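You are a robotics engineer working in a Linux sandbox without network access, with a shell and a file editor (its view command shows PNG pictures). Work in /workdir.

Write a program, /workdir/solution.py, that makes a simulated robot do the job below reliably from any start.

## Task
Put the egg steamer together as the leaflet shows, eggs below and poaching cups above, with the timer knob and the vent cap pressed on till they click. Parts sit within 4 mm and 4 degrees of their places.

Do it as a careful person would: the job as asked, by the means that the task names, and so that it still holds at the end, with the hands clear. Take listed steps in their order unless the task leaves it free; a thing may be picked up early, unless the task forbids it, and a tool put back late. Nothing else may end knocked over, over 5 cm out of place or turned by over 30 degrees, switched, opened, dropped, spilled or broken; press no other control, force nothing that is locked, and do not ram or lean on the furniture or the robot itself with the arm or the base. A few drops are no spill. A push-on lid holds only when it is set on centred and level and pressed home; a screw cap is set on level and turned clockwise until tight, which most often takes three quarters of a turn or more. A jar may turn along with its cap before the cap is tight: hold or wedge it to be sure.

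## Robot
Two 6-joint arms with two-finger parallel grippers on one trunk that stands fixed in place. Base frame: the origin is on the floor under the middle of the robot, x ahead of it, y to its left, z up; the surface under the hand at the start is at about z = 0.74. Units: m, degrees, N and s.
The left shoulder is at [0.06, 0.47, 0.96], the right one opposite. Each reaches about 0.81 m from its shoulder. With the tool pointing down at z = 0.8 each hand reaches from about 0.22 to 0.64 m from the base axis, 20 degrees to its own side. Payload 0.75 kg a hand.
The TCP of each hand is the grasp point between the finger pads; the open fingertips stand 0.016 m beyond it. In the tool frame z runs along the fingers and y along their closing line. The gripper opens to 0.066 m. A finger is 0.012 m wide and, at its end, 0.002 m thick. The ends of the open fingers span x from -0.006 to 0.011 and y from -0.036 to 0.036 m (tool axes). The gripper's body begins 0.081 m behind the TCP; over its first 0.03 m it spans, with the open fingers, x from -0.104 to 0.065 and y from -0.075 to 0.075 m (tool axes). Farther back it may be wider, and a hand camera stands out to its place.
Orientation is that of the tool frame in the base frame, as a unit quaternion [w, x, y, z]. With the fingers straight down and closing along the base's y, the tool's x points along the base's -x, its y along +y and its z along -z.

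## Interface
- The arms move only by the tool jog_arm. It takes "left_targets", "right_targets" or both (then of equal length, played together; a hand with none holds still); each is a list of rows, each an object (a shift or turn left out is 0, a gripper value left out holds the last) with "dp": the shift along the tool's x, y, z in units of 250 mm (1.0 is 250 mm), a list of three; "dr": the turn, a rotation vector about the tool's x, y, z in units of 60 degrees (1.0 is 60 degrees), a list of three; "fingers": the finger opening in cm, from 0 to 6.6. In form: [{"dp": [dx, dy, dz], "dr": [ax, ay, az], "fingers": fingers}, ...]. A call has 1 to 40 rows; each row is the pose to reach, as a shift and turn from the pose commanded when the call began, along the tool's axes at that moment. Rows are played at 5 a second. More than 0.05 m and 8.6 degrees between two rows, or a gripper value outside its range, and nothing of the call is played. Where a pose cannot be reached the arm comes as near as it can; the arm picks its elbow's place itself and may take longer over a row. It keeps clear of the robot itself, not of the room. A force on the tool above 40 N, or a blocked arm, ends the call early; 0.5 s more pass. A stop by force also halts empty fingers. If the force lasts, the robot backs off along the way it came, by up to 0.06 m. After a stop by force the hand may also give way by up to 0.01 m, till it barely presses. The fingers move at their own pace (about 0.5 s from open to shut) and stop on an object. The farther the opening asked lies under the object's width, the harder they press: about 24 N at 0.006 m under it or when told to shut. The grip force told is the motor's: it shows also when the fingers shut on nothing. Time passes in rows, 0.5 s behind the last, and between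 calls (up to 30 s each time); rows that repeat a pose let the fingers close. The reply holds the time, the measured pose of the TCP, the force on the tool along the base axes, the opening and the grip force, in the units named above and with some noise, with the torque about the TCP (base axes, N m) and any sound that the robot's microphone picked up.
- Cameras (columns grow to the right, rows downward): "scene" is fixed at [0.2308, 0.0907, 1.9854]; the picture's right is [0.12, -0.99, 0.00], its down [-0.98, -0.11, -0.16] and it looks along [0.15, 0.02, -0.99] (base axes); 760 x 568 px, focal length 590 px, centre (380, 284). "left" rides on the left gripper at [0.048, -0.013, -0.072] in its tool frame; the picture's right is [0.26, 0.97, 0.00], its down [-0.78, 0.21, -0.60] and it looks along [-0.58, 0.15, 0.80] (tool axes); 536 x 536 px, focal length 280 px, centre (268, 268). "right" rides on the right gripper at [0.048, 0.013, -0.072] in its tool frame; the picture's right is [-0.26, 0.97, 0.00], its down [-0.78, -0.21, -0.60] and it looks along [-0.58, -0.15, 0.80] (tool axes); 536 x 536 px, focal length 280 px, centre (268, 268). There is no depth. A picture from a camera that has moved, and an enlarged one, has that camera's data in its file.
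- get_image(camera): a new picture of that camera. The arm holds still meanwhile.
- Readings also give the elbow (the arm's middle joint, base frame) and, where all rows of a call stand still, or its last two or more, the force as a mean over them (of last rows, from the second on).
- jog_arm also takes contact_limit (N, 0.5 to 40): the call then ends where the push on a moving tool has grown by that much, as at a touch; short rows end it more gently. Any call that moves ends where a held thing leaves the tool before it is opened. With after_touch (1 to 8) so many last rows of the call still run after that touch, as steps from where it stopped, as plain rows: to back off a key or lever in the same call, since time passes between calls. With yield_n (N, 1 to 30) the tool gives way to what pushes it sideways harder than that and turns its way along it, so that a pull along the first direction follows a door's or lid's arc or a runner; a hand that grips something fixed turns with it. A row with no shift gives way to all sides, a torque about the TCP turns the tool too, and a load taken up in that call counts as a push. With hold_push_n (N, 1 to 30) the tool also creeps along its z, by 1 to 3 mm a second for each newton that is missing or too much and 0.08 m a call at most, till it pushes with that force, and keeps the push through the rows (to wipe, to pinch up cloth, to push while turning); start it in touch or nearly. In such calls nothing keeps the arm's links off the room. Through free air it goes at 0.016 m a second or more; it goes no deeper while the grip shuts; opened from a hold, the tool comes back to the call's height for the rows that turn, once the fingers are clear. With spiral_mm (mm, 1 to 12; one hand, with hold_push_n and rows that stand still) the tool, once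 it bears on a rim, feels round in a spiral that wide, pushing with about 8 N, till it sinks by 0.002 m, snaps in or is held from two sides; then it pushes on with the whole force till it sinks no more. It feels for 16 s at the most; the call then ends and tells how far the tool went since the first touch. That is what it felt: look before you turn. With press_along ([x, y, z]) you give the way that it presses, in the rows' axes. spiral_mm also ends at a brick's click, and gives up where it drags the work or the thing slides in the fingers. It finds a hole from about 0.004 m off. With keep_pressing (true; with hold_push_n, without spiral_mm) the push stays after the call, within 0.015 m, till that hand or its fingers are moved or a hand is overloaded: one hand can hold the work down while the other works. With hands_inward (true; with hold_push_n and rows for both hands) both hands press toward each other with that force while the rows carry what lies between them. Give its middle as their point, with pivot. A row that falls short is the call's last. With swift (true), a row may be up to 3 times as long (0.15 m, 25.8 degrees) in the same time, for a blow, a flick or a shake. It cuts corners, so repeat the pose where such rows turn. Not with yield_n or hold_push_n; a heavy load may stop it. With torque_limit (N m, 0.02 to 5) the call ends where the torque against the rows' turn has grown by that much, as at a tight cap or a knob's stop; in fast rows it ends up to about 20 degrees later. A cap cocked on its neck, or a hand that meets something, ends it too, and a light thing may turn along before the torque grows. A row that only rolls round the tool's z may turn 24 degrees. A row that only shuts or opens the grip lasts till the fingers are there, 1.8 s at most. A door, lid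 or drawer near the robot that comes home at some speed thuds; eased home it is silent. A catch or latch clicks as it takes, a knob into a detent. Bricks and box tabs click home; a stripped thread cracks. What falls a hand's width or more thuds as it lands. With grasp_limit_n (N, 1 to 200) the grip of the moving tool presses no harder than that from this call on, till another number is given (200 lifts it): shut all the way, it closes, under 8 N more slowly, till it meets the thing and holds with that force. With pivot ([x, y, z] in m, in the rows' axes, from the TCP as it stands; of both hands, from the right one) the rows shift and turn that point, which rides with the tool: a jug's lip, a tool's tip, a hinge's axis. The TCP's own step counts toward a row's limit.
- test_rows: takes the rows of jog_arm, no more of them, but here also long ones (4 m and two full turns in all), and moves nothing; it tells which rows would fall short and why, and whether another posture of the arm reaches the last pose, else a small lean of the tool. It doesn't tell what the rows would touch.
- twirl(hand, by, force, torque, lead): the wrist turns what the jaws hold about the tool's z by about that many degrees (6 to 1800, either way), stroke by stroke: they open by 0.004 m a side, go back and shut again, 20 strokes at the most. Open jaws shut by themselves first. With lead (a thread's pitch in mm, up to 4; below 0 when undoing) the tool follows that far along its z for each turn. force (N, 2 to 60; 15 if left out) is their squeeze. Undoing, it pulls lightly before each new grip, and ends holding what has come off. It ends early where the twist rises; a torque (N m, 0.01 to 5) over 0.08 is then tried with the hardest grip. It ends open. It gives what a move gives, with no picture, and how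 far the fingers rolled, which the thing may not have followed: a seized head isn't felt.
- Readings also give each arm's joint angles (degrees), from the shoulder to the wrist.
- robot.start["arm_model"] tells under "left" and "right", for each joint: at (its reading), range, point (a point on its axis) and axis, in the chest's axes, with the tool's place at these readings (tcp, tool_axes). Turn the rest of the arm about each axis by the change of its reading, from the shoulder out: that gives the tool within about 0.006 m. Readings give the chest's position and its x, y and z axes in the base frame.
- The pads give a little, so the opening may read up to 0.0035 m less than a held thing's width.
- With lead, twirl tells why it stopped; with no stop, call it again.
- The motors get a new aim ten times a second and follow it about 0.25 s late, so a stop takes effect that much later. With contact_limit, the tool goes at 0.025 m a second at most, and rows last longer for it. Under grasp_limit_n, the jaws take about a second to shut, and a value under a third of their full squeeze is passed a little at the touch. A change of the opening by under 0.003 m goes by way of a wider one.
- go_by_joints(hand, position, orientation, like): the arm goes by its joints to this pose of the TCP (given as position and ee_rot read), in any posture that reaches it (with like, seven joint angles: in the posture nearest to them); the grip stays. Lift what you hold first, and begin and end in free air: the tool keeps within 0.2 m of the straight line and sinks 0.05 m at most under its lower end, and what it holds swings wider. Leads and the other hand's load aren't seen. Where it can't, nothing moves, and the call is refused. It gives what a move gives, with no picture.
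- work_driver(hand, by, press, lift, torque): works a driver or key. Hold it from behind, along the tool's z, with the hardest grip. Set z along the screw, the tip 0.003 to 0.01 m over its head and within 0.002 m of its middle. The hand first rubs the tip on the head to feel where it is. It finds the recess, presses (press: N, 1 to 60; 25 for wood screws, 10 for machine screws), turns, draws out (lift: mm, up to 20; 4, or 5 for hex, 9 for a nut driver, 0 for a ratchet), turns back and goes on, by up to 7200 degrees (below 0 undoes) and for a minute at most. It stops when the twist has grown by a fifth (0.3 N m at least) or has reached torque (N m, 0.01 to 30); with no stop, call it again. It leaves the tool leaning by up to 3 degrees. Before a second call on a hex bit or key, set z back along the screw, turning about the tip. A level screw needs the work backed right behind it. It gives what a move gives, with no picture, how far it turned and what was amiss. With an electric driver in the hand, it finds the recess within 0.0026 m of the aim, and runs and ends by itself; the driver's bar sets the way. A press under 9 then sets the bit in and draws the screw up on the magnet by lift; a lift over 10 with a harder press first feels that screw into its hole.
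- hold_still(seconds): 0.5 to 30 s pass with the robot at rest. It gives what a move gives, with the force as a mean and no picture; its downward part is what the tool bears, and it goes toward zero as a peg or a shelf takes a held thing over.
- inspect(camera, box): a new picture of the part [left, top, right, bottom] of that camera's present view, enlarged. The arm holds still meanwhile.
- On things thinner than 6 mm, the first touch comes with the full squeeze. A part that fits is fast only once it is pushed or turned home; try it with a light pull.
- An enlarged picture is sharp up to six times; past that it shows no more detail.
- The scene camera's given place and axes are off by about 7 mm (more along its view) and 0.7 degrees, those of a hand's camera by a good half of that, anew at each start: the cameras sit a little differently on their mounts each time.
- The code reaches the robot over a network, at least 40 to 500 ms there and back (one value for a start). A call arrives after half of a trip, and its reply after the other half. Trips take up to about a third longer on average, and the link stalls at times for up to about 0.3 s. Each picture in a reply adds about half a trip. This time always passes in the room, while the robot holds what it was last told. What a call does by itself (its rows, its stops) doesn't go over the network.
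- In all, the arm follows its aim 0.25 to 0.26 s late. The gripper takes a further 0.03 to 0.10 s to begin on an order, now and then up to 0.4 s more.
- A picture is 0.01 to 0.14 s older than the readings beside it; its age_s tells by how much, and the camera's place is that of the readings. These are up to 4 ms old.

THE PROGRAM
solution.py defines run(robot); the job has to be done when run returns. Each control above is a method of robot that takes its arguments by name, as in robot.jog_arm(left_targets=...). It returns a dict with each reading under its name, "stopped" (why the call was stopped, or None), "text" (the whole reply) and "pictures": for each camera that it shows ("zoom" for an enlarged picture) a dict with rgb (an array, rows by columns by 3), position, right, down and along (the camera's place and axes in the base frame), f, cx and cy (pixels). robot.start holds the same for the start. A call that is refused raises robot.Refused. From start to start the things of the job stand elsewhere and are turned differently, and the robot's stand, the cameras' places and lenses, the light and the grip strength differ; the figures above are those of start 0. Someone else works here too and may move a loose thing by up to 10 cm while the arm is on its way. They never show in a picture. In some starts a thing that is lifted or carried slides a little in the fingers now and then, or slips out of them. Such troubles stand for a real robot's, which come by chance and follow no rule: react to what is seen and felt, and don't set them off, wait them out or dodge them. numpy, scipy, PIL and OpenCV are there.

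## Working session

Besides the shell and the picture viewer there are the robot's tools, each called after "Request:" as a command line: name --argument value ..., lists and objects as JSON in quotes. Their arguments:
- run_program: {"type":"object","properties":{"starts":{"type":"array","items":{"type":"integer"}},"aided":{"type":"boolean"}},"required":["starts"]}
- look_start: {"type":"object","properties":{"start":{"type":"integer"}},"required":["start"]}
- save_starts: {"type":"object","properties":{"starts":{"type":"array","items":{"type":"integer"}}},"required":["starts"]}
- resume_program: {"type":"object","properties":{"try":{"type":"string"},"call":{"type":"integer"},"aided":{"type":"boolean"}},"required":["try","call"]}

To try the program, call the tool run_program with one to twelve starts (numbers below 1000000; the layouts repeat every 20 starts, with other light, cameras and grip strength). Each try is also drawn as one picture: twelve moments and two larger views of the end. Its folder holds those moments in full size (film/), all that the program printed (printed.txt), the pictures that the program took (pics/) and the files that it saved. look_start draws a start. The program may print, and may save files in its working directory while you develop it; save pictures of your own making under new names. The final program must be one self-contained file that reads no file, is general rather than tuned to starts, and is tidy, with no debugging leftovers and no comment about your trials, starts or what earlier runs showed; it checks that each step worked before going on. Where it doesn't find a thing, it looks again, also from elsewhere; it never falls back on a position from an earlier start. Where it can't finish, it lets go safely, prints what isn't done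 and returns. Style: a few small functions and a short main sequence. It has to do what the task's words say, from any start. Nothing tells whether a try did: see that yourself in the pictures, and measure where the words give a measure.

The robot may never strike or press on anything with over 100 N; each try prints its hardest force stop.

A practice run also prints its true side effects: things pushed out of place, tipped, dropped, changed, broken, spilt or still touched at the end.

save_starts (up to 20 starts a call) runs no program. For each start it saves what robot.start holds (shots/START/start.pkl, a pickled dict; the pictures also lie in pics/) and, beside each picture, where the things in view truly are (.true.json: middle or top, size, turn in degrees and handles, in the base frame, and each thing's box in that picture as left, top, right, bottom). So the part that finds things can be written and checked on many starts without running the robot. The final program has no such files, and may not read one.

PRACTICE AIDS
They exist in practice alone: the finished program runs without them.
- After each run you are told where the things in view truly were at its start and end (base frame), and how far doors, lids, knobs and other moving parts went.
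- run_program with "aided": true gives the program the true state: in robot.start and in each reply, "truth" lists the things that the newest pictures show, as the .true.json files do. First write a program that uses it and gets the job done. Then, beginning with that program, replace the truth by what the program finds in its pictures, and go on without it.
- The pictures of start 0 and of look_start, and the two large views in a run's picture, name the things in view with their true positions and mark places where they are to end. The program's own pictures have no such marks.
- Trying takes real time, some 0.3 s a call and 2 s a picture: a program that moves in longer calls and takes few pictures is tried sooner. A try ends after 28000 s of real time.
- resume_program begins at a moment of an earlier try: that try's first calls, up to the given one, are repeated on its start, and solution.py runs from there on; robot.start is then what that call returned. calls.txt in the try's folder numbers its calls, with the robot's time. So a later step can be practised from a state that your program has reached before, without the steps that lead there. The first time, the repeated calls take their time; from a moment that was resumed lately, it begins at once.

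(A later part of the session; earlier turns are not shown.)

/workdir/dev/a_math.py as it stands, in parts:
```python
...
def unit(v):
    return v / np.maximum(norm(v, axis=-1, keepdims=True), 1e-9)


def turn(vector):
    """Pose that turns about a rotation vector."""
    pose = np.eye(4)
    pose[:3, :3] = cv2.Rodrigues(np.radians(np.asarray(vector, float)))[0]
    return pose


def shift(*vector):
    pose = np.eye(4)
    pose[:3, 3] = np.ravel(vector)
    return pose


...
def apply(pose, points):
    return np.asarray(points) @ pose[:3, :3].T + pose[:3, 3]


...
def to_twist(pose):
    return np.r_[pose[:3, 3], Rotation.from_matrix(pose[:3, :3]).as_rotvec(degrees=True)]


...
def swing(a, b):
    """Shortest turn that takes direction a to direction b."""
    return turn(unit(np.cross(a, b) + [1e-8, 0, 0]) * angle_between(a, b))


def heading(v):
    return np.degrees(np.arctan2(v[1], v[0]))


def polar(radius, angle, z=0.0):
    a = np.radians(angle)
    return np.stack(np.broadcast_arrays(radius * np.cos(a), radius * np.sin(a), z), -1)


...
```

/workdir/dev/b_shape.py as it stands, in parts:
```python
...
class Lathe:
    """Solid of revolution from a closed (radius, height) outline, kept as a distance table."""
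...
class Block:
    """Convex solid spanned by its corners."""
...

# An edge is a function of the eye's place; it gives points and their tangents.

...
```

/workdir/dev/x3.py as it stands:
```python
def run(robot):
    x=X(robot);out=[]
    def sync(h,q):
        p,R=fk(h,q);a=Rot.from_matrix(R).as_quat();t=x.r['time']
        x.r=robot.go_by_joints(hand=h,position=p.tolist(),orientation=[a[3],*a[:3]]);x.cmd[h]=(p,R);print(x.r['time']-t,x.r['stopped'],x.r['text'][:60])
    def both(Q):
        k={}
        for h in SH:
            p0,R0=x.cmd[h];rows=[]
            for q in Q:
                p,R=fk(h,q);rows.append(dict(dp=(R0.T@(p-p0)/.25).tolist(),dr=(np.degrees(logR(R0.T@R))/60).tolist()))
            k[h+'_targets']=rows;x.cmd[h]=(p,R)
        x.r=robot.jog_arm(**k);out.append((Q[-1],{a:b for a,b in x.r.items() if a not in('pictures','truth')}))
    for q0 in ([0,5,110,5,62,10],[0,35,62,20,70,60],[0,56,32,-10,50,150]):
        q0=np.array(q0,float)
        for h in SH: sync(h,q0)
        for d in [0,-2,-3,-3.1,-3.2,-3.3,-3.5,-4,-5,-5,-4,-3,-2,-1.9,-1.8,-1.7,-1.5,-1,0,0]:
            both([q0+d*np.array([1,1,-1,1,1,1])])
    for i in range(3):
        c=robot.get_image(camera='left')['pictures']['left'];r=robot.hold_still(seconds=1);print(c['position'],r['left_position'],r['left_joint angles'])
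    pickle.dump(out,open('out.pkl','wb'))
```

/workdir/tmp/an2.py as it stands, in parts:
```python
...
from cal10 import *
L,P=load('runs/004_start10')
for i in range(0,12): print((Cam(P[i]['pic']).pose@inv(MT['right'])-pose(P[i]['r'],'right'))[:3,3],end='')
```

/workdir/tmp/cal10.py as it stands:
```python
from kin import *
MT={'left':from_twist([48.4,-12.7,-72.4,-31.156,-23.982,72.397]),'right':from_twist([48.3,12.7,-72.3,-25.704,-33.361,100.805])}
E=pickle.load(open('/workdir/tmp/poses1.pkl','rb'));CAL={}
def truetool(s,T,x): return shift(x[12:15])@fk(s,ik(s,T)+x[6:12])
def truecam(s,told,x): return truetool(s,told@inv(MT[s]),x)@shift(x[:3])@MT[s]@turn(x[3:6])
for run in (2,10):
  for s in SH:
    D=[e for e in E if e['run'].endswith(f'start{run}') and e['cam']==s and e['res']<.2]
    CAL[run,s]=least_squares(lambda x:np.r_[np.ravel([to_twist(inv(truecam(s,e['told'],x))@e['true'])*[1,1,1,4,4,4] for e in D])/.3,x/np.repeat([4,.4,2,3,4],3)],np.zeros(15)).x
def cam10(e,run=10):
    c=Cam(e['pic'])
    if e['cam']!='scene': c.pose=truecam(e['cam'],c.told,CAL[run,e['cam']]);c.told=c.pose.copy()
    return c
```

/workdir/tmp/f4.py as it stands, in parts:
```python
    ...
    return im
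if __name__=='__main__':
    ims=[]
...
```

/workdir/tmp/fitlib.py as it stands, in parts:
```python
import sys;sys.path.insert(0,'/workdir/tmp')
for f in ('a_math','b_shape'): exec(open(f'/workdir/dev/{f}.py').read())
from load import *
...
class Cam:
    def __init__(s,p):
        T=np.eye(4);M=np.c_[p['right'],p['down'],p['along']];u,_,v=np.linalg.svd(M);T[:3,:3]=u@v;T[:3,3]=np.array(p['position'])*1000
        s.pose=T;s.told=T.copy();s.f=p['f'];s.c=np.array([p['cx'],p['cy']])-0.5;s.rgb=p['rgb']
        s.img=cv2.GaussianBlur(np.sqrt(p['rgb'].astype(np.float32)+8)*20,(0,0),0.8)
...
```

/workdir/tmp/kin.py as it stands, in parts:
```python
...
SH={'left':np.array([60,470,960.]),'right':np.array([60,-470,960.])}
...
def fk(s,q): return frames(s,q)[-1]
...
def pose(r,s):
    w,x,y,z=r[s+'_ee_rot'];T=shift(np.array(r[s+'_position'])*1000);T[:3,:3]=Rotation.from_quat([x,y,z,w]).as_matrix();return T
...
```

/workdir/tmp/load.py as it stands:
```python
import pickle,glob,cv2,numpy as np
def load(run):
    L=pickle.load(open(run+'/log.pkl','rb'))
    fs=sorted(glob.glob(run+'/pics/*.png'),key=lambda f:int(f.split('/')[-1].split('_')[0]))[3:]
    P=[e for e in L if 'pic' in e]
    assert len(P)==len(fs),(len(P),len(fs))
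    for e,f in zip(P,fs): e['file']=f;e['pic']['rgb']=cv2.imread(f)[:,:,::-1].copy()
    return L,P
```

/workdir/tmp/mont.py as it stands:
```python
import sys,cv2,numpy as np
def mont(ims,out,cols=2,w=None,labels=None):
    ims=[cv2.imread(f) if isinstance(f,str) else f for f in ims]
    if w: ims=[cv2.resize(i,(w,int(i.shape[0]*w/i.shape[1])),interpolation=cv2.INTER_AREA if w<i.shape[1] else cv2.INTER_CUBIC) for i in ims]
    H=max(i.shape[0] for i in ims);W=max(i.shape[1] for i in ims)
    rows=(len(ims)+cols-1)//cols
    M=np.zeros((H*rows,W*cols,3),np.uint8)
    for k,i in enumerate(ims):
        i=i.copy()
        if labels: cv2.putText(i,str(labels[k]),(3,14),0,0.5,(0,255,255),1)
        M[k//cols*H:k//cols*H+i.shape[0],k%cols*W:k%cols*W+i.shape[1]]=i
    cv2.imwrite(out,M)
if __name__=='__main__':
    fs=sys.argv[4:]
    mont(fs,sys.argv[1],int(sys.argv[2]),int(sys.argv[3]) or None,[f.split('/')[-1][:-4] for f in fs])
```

View /workdir/tmp/a.png

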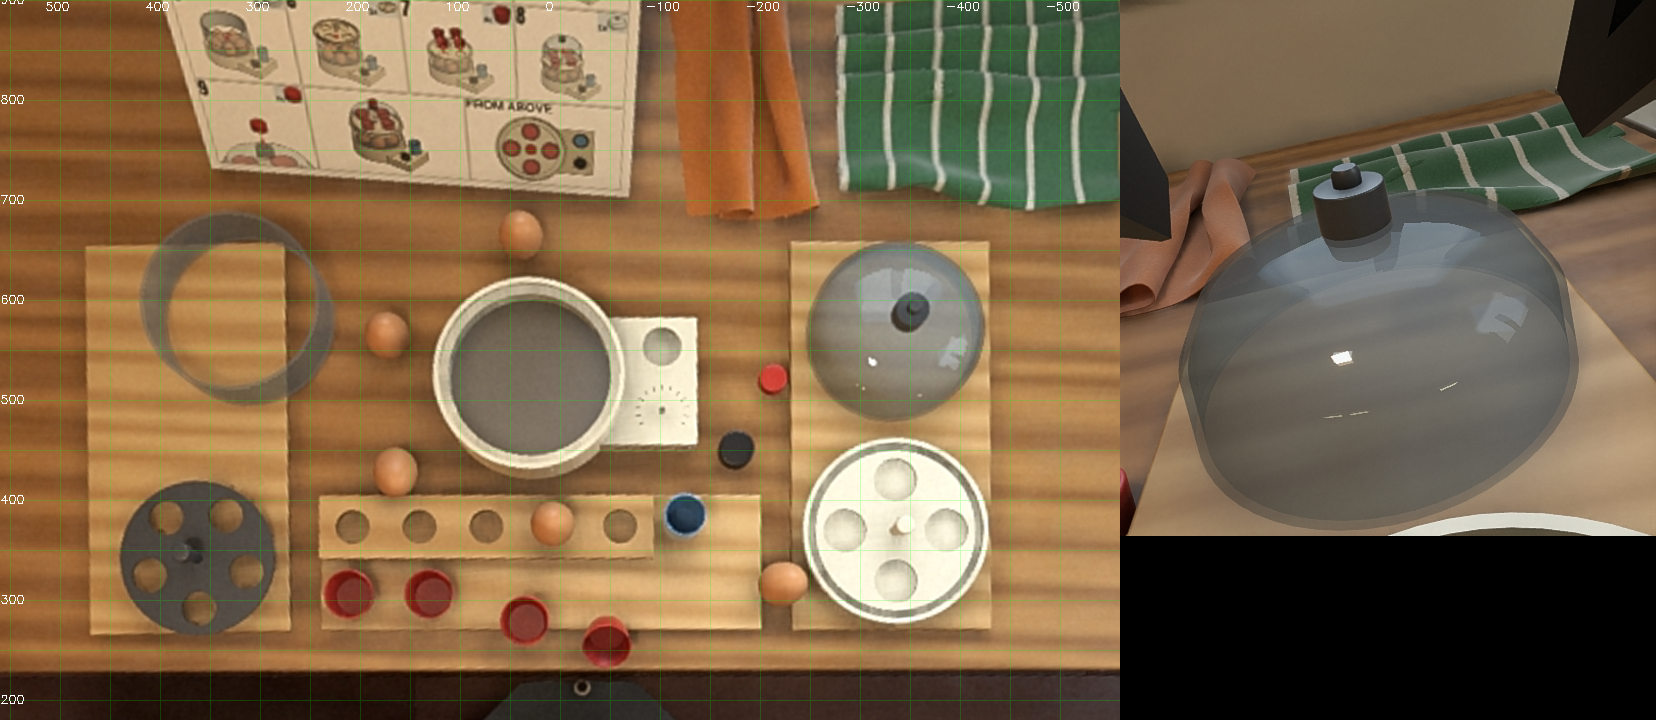

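```bash
cd /workdir; cp dev/b_shape.py tmp/b_shape_old.py; sed -i "s#for f in ('a_math','b_shape'): exec(open(f'/workdir/dev/{f}.py').read())#for f in ('dev/a_math','tmp/b_shape_old'): exec(open(f'/workdir/{f}.py').read())#" tmp/fitlib.py
python3 - <<'E'
s=open('dev/b_shape.py').read()
i=s.index('# An edge is a function')
s=s[:i]+'''# An edge maps the eye's place to rows of: point, tangent, outward direction, colour cue.
# The cue weighs the step in log RGB from the outer to the inner side; it has to come out positive.

ANY = (0, 0, 0)
LIGHTER = (6, 6, 6)
DARKER = (-6, -6, -6)
REDDER = (5, -5, 0)
BLUER = (-8, 0, 8)
GREYER = (-16, 0, 16)
PINKER = (9, -18, 9)
YELLOWER = (-12, 24, -6)


def edge_rows(points, tangents, outward, cue):
    return np.hstack(np.broadcast_arrays(points, tangents, outward, np.array(cue, float)))


def rim(radius, z, cue, out=(1, 0), at=(0, 0)):
    """A level circle; out is its outward direction as (radial, vertical)."""
    angles = np.linspace(0, 360, int(14 * np.sqrt(round(radius))), endpoint=False)
    rows = edge_rows(polar(radius, angles, z) + [at[0], at[1], 0], polar(1, angles + 90),
                     polar(out[0], angles, out[1]), cue)
    return lambda eye: rows


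def hole(radius, z, cue, at=(0, 0)):
    return rim(radius, z, cue, (-1, 0), at)


def line(a, b, cue=ANY, out=UP):
    a, b = np.array(a, float), np.array(b, float)
    count = int(3 * np.sqrt(round(norm(b - a)))) + 1
    rows = edge_rows(a + (np.arange(count)[:, None] + 0.5) / count * (b - a), unit(b - a), out, cue)
    return lambda eye: rows


def flanks(radius, bottom, top, cue, at=(0, 0)):
    """The two contour lines of an upright cylinder."""
    centre = np.array([at[0], at[1], 0.0])

    def edge(eye):
        eye = eye - centre
        if norm(eye[:2]) < 1.02 * radius:
            return np.empty((0, 12))
        angles = heading(eye) + np.degrees(np.arccos(radius / norm(eye[:2]))) * np.array([1, -1])
        return np.vstack([line(centre + polar(radius, a, bottom), centre + polar(radius, a, top),
                               cue, polar(1, a))(eye) for a in angles])
    return edge


def contour(profile, cue, count=120):
    """The outline of a convex solid of revolution."""
    profile = np.array(profile, float)
    cloud = polar(profile[:, :1], np.arange(0, 360, 4), profile[:, 1:]).reshape(-1, 3)
    middle = cloud.mean(0)

    def edge(eye):
        rays = (cloud - eye) @ swing(UP, middle - eye)[:3, :3]
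        flat = np.float32(1000 * rays[:, :2] / np.maximum(rays[:, 2:], 1))
        order = cv2.convexHull(flat, returnPoints=False).ravel()
        order = np.r_[order, order[0]]
        run = np.r_[0, np.cumsum(norm(np.diff(flat[order], axis=0), axis=1))]

        def along(offset):
            stations = (np.arange(count) + offset) % count / count * run[-1]
            return np.stack([np.interp(stations, run, c) for c in cloud[order].T], -1)
        points = along(0)
        return edge_rows(points, unit(unit(along(0.7) - eye) - unit(along(-0.7) - eye)),
                         unit(points - middle), cue)
    return edge


class Shape:
    def __init__(self, solids, edges=(), cuts=(), clear=False):
        self.solids, self.edges, self.cuts, self.clear = solids, edges, cuts, clear

    def distance(self, points):
        gap = self.solids[0](points)
        for solid in self.solids[1:]:
            gap = np.minimum(gap, solid(points))
        for cut in self.cuts:
            gap = np.maximum(gap, -cut(points))
        return gap

    def outline(self, eye):
        return np.vstack([edge(eye) for edge in self.edges])

    def hides(self, points, eye, margin=-0.3):
        """Which of the points this solid hides from the eye."""
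        rays, lengths = unit(eye - points), norm(eye - points, axis=1)
        run = np.full(len(points), 0.8)
        hidden = np.zeros(len(points), bool)
        active = np.arange(0 if self.clear else len(points))
        for step in range(50):
            if not len(active):
                break
            gap = self.distance(points[active] + rays[active] * run[active, None]) - margin
            hidden[active] = gap < 0
            run[active] += np.maximum(gap, 0.6 + 0.02 * step)
            active = active[(gap >= 0) & (run[active] < lengths[active] - 15)]
        return hidden


'''
open('dev/b_shape.py','w').write(s)
E
cat > dev/d_vision.py <<'E'
# ---------------------------------------------------------------- fitting shapes to pictures

class View:
    """A picture with its camera. blockers are (shape, pose) pairs that may stand in the way."""

    def __init__(self, picture):
        left, _, right = np.linalg.svd(np.c_[picture["right"], picture["down"], picture["along"]])
        self.told = shift(1000 * np.array(picture["position"]))
        self.told[:3, :3] = left @ right
        self.pose = self.told
        self.focal = picture["f"]
        self.centre = np.array([picture["cx"], picture["cy"]]) - 0.5
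        self.rgb = cv2.GaussianBlur(np.float32(picture["rgb"]), (0, 0), 0.8) + 8
        self.size = np.array(self.rgb.shape[1::-1])
        self.blockers = []
        self.slack = 0.3

    def project(self, points):
        local = apply(inv(self.pose), points)
        return self.centre + self.focal * local[..., :2] / np.maximum(local[..., 2:], 1)

    def ray(self, pixel):
        return self.pose[:3, :3] @ np.r_[(pixel - self.centre) / self.focal, 1]

    def on_level(self, pixel, z):
        ray = self.ray(pixel)
        return self.pose[:3, 3] + ray * (z - self.pose[2, 3]) / ray[2]

    def scale(self, point):
        """Pixels per mm at a point."""
        return self.focal / max(apply(inv(self.pose), point)[2], 20)

    def holds(self, pixels, border=3):
        return ((pixels > border) & (pixels < self.size - 1 - border)).all(-1)

    def colours(self, pixels):
        pixels = np.float32(pixels)
        return cv2.remap(self.rgb, pixels[..., 0], pixels[..., 1], cv2.INTER_LINEAR,
                         borderMode=cv2.BORDER_REPLICATE)

    def visible(self, shape, pose, rows=None):
        eye = apply(inv(pose), self.pose[:3, 3])
        rows = shape.outline(eye) if rows is None else rows
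        rows = rows[self.holds(self.project(apply(pose, rows[:, :3])))]
        rows = rows[~shape.hides(rows[:, :3], eye)]
        for other, place in self.blockers:
            into = inv(place) @ pose
            rows = rows[~other.hides(apply(into, rows[:, :3]), apply(into, eye), 1.0)]
        return rows

    def normals(self, rows, pose):
        """Pixels and outward picture normals of edge rows."""
        points = apply(pose, rows[:, :3])
        pixels = self.project(points)
        tangents = unit(self.project(points + 0.05 * rows[:, 3:6] @ pose[:3, :3].T) - pixels)
        outward = self.project(points + 0.05 * rows[:, 6:9] @ pose[:3, :3].T) - pixels
        normals = tangents[:, ::-1] * [1, -1]
        return pixels, normals * np.where((normals * outward).sum(1) < 0, -1, 1)[:, None]

    def match(self, rows, pose, reach):
        """For each edge row: its normal, the offset of the likeliest edge, and that edge's weight."""
        pixels, normals = self.normals(rows, pose)
        steps = np.arange(-reach - 3, reach + 4)
        probes = pixels[:, None] + normals[:, None] * steps[:, None]
        aside = normals[:, None, ::-1] * [1, -1]
        profile = sum(self.colours(probes + k * aside) for k in (-1.7, 0, 1.7)) / 3
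        root, log = 10 * np.sqrt(profile), np.log(profile)
        slope = norm(root[:, 3:-1] - root[:, 1:-3], axis=2)
        strength = edge_strength(slope, log[:, :-4] - log[:, 4:], rows[:, None, 9:12])
        before, here, after = slope[:, :-2], slope[:, 1:-1], slope[:, 2:]
        strength = np.where((here > before) & (here >= after), strength[:, 1:-1], 0)
        offsets = steps[3:-3] + 0.5 * (before - after) / np.minimum(before - 2 * here + after, -1e-6)
        best = np.arange(len(rows)), (strength * np.exp(-(steps[3:-3] / reach) ** 2)).argmax(1)
        return normals, np.clip(offsets[best], -reach - 1, reach + 1), strength[best]

    def jacobian(self, points, normals, pivot):
        """Motion along the normals for a shift and a turn (about pivot) of the points."""
        local = apply(inv(self.pose), points)
        pull = np.c_[normals, -(normals * local[:, :2]).sum(1) / local[:, 2]] * self.focal / local[:, 2:]
        pull = pull @ self.pose[:3, :3].T
        return np.c_[pull, np.radians(np.cross(points - pivot, pull))]


def edge_strength(slope, step, cue):
    agrees = np.where(np.any(cue, axis=-1), np.clip((step * cue).sum(-1), 0, 1), 1)
    return agrees * slope / (slope + 5)


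def moved(pose, twist, pivot):
    return shift(pivot + twist[:3]) @ turn(twist[3:]) @ shift(-pivot) @ pose


E
cat > tmp/f6.py <<'E'
import cal10
from cal10 import load,mont,np,cv2,CAL,truecam,MT
for f in ('a_math','b_shape','d_vision'): exec(open(f'/workdir/dev/{f}.py').read())
L,P=load('runs/004_start10')
def fingers(w):
    return Shape([Block([(x,s*(w/2+y),z) for x0,x1,z,y1 in ((-2.3,8.2,15.5,2),(-22.5,20,-40,24),(-28,28,-54,26.5),(-24,24,-64,26.5)) for x in (x0,x1) for y in (.085*(15.5-z),y1)]) for s in (1,-1)])
def view(e):
    v=View(e['pic']);v.pose=truecam(e['cam'],v.told,CAL[10,e['cam']]);v.p0=v.pose;v.blockers=[(fingers(65),cal10.truetool(e['cam'],v.told@inv(MT[e['cam']]),CAL[10,e['cam']]))];return v
def draw(v,s,T,im=None,col=(0,255,0)):
    im=np.uint8(np.clip(v.rgb-8,0,255))[:,:,::-1].copy() if im is None else im
    for x,y in v.project(apply(T,v.visible(s,T)[:,:3])): cv2.circle(im,(int(x*8),int(y*8)),6,col,-1,cv2.LINE_AA,3)
    return im
def dims(make,d,fixed,Ts,V,rngs=(16,12,10,8,8,6,6,4,4,3,3,2,2),sig=(.5,.1)):
    free=[k for k in d if k not in fixed];nf=len(free);Ts=list(Ts);T0=list(Ts)
    for rng in rngs:
        s=make(type('D',(),d));alt=[make(type('D',(),{**d,k:d[k]+1e-2})) for k in free]
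        N=nf+6*len(V);H=np.zeros((N,N));g=np.zeros(N);H[:nf,:nf]=np.eye(nf)/4;res=[]
        for i,v in enumerate(V):
            T=Ts[i];eye=apply(inv(T),v.pose[:3,3]);r=s.outline(eye);n0=len(r);r=v.visible(s,T,np.c_[r,np.arange(len(r))]);k=r[:,-1].astype(int)
            sl=np.r_[np.arange(nf),nf+6*i+np.arange(6)];W=np.diag(1/np.repeat(sig,3)**2.);H[np.ix_(sl[nf:],sl[nf:])]+=W;g[sl[nf:]]-=W@np.r_[(T-T0[i])[:3,3],to_twist(T@inv(T0[i]))[3:]]
            if len(r)<5: res.append(9);continue
            n,off,w=v.match(r,T,rng);res.append(np.mean(w*(abs(off)<.7)));w=w/(1+(off/(rng*.3))**2)**2*.5
            J=v.jacobian(apply(T,r[:,:3]),n,T[:3,3]);A=[a.outline(eye) for a in alt]
            J=np.c_[np.array([((a[k,:3]-r[:,:3])@T[:3,:3].T*J[:,:3]).sum(1)/1e-2 if len(a)==n0 else 0*off for a in A]).reshape(nf,len(off)).T,J]
            H[np.ix_(sl,sl)]+=J.T@(J*w[:,None]);g[sl]+=J.T@(w*off)
        x=np.linalg.solve(H,g)
        for k,a in zip(free,x): d[k]+=a
        Ts=[moved(T,x[nf+6*i:nf+6*i+6],T[:3,3]) for i,T in enumerate(Ts)]
    print(np.array(res),', '.join(f'{k}={d[k]:.2f}' for k in free),np.mean([T[:3,3] for T in Ts],0))
    return make(type('D',(),d)),Ts
def cup(D): return Shape([Lathe([(0,0),(D.r0,0),(D.r1,D.h),(D.ri,D.h),(D.rf,D.f),(0,D.f)])],[contour([(D.r0,0),(D.r1,D.h)],D.cue),rim(D.r1,D.h,LIGHTER),hole(D.ri,D.h,LIGHTER),rim(D.rf,D.f,ANY)])
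def egg(D):
    t=np.linspace(0,np.pi,41);p=np.c_[D.r*np.sin(t)*(1+D.a/20*np.cos(t)+D.b/20*np.cos(t)**2),D.h/2*(1-np.cos(t))]
    return Shape([Lathe(p)],[contour(p,PINKER)])
def knob(D): p=[(0,0),(D.r0,0),(D.r,D.h1),(D.r1,D.h),(0,D.h)];return Shape([Lathe(p)],[contour(p,GREYER)])
def ring(D): return Shape([],[rim(r,z,GREYER,(0,o)) for r in (D.r,D.ri) for z,o in ((0,-1),(D.h,1))]+[flanks(D.r,0,D.h,GREYER)],clear=True)
def lid(D):
    t=np.linspace(0,np.pi/2,16)
    return Shape([],[contour([(D.r,0),*np.c_[D.r*np.cos(t),D.s+(D.h-D.s)*np.sin(t)]],GREYER),contour([(D.ri,0),*np.c_[D.ri*np.cos(t),D.s+(D.hi-D.s)*np.sin(t)]],GREYER),contour([(D.k,D.k0),(D.k,D.k1)],DARKER),contour([(D.n,D.k1),(D.n,D.top-1),(D.n-1,D.top)],ANY,40)],clear=True)
ims=[]
def job(f,d,fixed,T,idx,show,**k):
    V=[view(P[i]) for i in idx];s,Ts=dims(f,d,fixed,T if isinstance(T,list) else [T]*len(V),V,**k)
    for j in show: ims.append(draw(V[j],s,Ts[j]))
if __name__=='__main__':
    job(cup,dict(r0=18,r1=20,ri=18.5,h=60,rf=16.5,f=2,cue=BLUER),['cue'],shift(376,-120,750),(19,21,23),[2])
    job(cup,dict(r0=19,r1=24,ri=22.5,h=30,rf=17.5,f=2,cue=REDDER),['cue'],shift(304,205,752),(39,41,43),[0,2],sig=(1,.2))
    job(egg,dict(r=21,a=2,b=0,h=57),[],shift(560,170,740),(44,45,46,47),[3],rngs=(30,20,16,12,10,8,6,4,3,3))
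    job(knob,dict(r=18,r0=18,r1=17,h=16,h1=15),[],shift(449,-176,740),(0,2,4,6,10,11,12,18,20,22,24,26),[5],sig=(1,.1))
    job(ring,dict(r=85,ri=82,h=60),[],shift(580,311,751.5),(34,35,36,37),[1],rngs=(3,3,3,2,2,2),sig=(1,.2))
    job(lid,dict(r=85,ri=82,s=30,h=67,hi=64,k=15,k0=66,k1=85,n=5,top=93),[],shift(563,-330,750),(12,13,14,15,16,17),[3,5],rngs=(6,6,5,4,4,3,3,3,2,2,2))
    mont(ims,'tmp/a.png',4,450)
E
rm tmp/a.png; time python3 tmp/f6.py
```

```text
[0.77 0.79 0.43] r0=17.87, r1=20.14, ri=18.50, h=58.83, rf=16.50, f=-1.06 [ 376.62 -119.99  750.23]
[0.59 0.44 0.5 ] r0=19.32, r1=23.89, ri=22.50, h=28.50, rf=17.48, f=1.20 [304.95 205.38 752.12]
[0.1  0.04 0.09 0.07] r=18.22, a=2.18, b=7.47, h=57.40 [560.05 170.07 739.99]
[9.   0.4  9.   0.34 0.42 0.44 0.28 0.38 0.34 0.37 0.57 0.37] r=16.90, r0=17.10, r1=17.52, h=19.87, h1=19.31 [ 449.36 -176.06  740.05]
[0.19 0.14 0.44 0.32] r=84.05, ri=82.95, h=60.43 [579.75 311.21 751.12]
[0.3  0.41 0.53 0.47 0.49 0.48] r=84.90, ri=81.40, s=30.40, h=67.93, hi=67.20, k=15.71, k0=66.59, k1=85.11, n=6.26, top=92.91 [ 563.07 -330.59  750.01]
real	0m5.711s
user	0m5.456s
sys	0m0.310s
```

View /workdir/tmp/a.png

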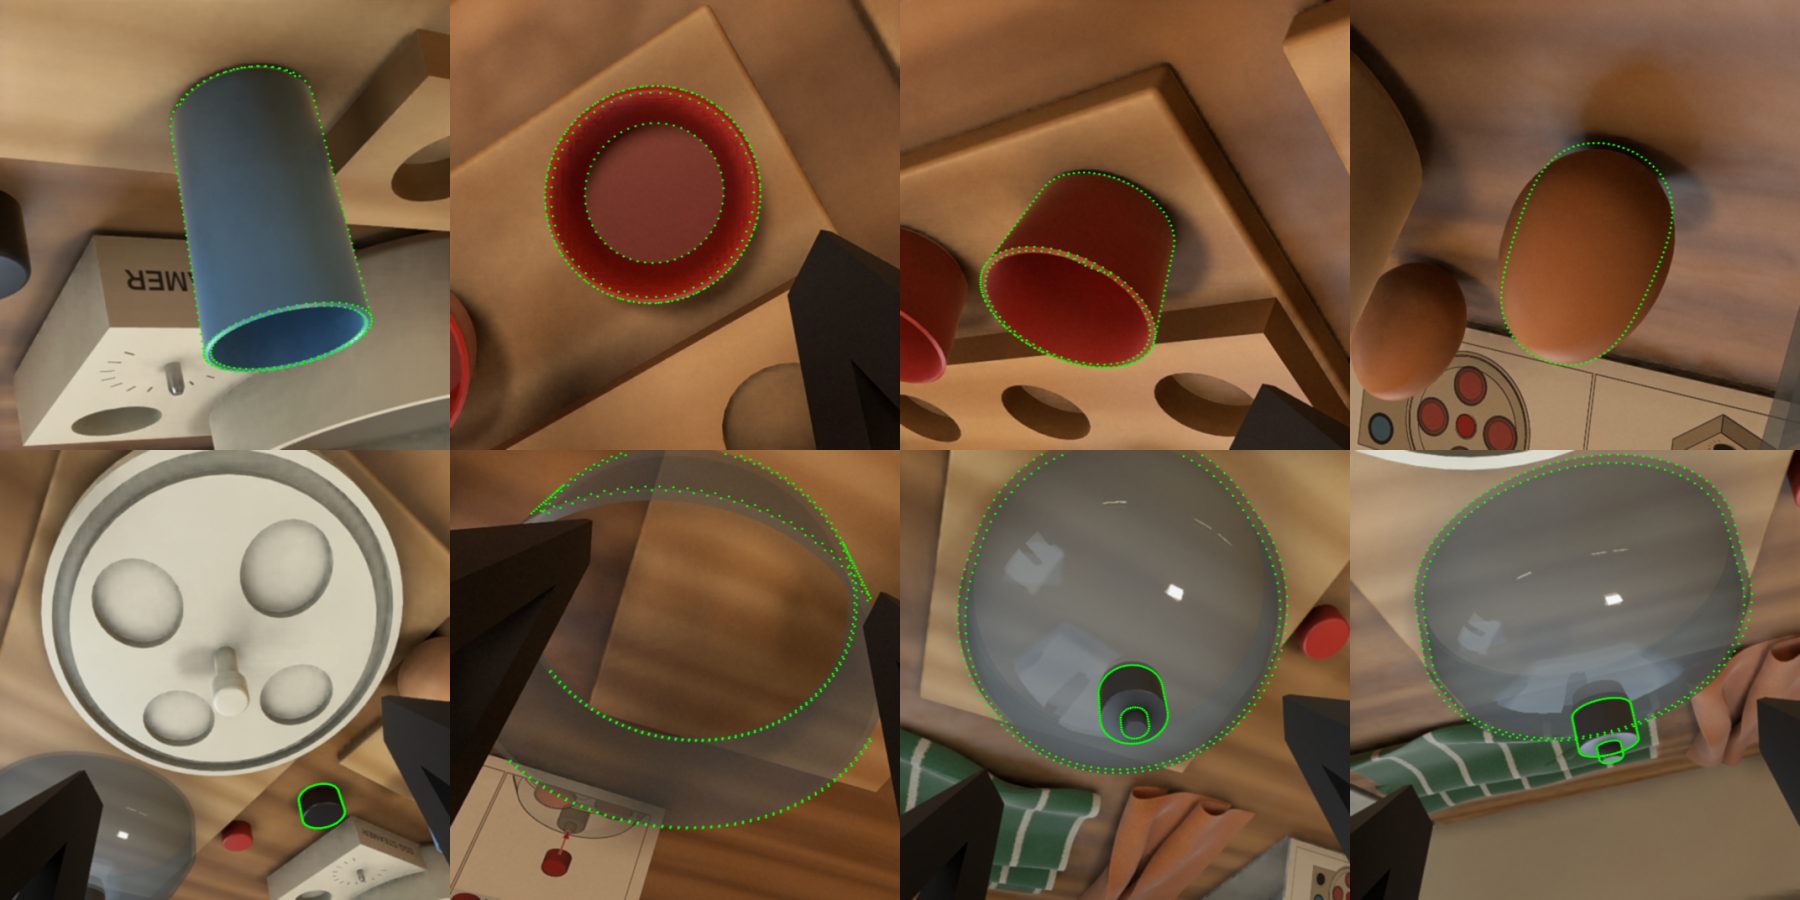

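```bash
cd /workdir
cat > tmp/an3.py <<'E'
from cal10 import *
def qq(r,s):
    q=np.delete(r[s+'_joint angles'],2)*([-1,1,1,-1,1,-1] if s=='left' else 1);T=pose(r,s)
    return least_squares(lambda x:np.r_[(x-q)/.03,to_twist(inv(fk(s,x))@T)/[.1,.1,.1,.04,.04,.04]],q).x
for run in (2,10):
  for s in SH:
    D=[e for e in E if e['run'].endswith(f'start{run}') and e['cam']==s and e['res']<.2]
    for e in D: e['alt']=fk(s,qq(e['r'],s))@MT[s]
    d=np.array([to_twist(inv(e['alt']@inv(MT[s]))@e['told']@inv(MT[s])) for e in D]);dw=np.array([(e['told']-e['alt'])[:3,3] for e in D])
    print(run,s,'tool',d.mean(0),d.std(0),'world',dw.mean(0),dw.std(0))
    for k in ('told','alt'):
        r=least_squares(lambda x:np.r_[np.ravel([to_twist(inv(truecam(s,e[k],x))@e['true'])*[1,1,1,4,4,4] for e in D])/.3,x/np.repeat([4,.4,2,3,4],3)],np.zeros(15))
        print('   ',k,(r.fun[:-15].reshape(-1,6).std(0)*.3/[1,1,1,4,4,4]), np.std([apply(truecam(s,e[k],r.x)@inv(e['true']),e['T'][:3,3]+[0,0,50])-e['T'][:3,3] for e in D],0))
E
python3 tmp/an3.py
```

```text
2 left tool [-0.11 -0.15 -0.19 -0.02 -0.04  0.01] [0.48 0.37 0.22 0.06 0.06 0.02] world [-0.56 -0.42  0.15] [0.13 0.16 0.16]
    told [0.39 0.37 0.19 0.08 0.06 0.05] [0.34 0.31 0.2 ]
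    alt [0.39 0.33 0.18 0.06 0.06 0.05] [0.27 0.26 0.22]
2 right tool [-0.05  0.11 -0.    0.02 -0.02 -0.04] [0.3  0.32 0.11 0.07 0.06 0.03] world [0.26 0.07 0.08] [0.13 0.18 0.12]
    told [0.31 0.27 0.15 0.04 0.06 0.05] [0.13 0.21 0.19]
    alt [0.31 0.27 0.11 0.06 0.06 0.05] [0.17 0.19 0.19]
10 left tool [-0.17 -0.08  0.13 -0.   -0.01 -0.06] [0.51 0.49 0.18 0.04 0.04 0.05] world [ 0.43 -0.48  0.11] [0.19 0.2  0.16]
    told [0.4  0.55 0.19 0.09 0.09 0.05] [0.22 0.27 0.21]
    alt [0.38 0.52 0.19 0.09 0.08 0.06] [0.16 0.23 0.21]
10 right tool [ 0.06  0.11 -0.09  0.02 -0.02 -0.03] [0.46 0.42 0.17 0.03 0.03 0.03] world [-0.38  0.42  0.1 ] [0.14 0.15 0.16]
    told [0.4  0.29 0.3  0.04 0.06 0.04] [0.17 0.17 0.3 ]
    alt [0.41 0.27 0.29 0.05 0.06 0.05] [0.2  0.18 0.28]
```

```bash
cd /workdir; cat > tmp/f7.py <<'E'
from f6 import *
import f6
def egg(D):
    t=np.linspace(0,np.pi,41);p=np.c_[D.r*np.sin(t)*(1+D.a/20*np.cos(t)+D.b/20*np.cos(t)**2),D.z+D.h/2*(1-np.cos(t))]
    return Shape([Lathe(p)],[contour(p,ANY)])
job(egg,dict(r=21,a=2,b=0,h=57,z=0),['z'],shift(560,170,740),(45,47),[0,1],rngs=(20,16,12,10,8,6,4,3,3,2,2),sig=(1.5,.2))
def holder(D):
    H=[(0,D.p*k) for k in range(-2,3)]
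    def rect(x0,x1,y0,y1,z): c=[(x0,y0,z),(x1,y0,z),(x1,y1,z),(x0,y1,z)];return [line(c[i],c[(i+1)%4]) for i in range(4)]
    return Shape([box((-D.x,D.x),(-D.y,D.y),(0,D.h)),box((D.x0,D.x1),(D.y0,D.y1),(-10,0))],rect(-D.x,D.x,-D.y,D.y,D.h)+rect(D.x0,D.x1,D.y0,D.y1,0)+[hole(D.r,D.h,LIGHTER,h) for h in H],[rod(D.r,-1,30,h) for h in H])
L,f6.P=load('runs/003_start10')
job(holder,dict(p=66,x=31,y=165,h=12,r=16.6,x0=-101,x1=31,y0=-274,y1=165),[],shift(372,73,750),range(1,17),[2,8],rngs=(6,6,5,4,4,3,3,3,2,2,2),sig=(1,.1))
mont(ims,'tmp/a.png',4,450)
E
rm tmp/a.png; time python3 tmp/f7.py
```

```text
[0.76 0.75] r=21.22, a=1.76, b=0.18, h=57.01 [560.45 169.8  740.63]
[0.7  0.56 0.55 0.62 0.59 0.53 0.64 0.62 0.68 0.68 0.65 0.65 9.   0.71 0.6  0.64] p=66.02, x=31.21, y=165.17, h=11.74, r=16.66, x0=-100.18, x1=30.86, y0=-272.37, y1=165.74 [372.38  72.99 749.94]
real	0m6.017s
user	0m5.323s
sys	0m0.598s
```

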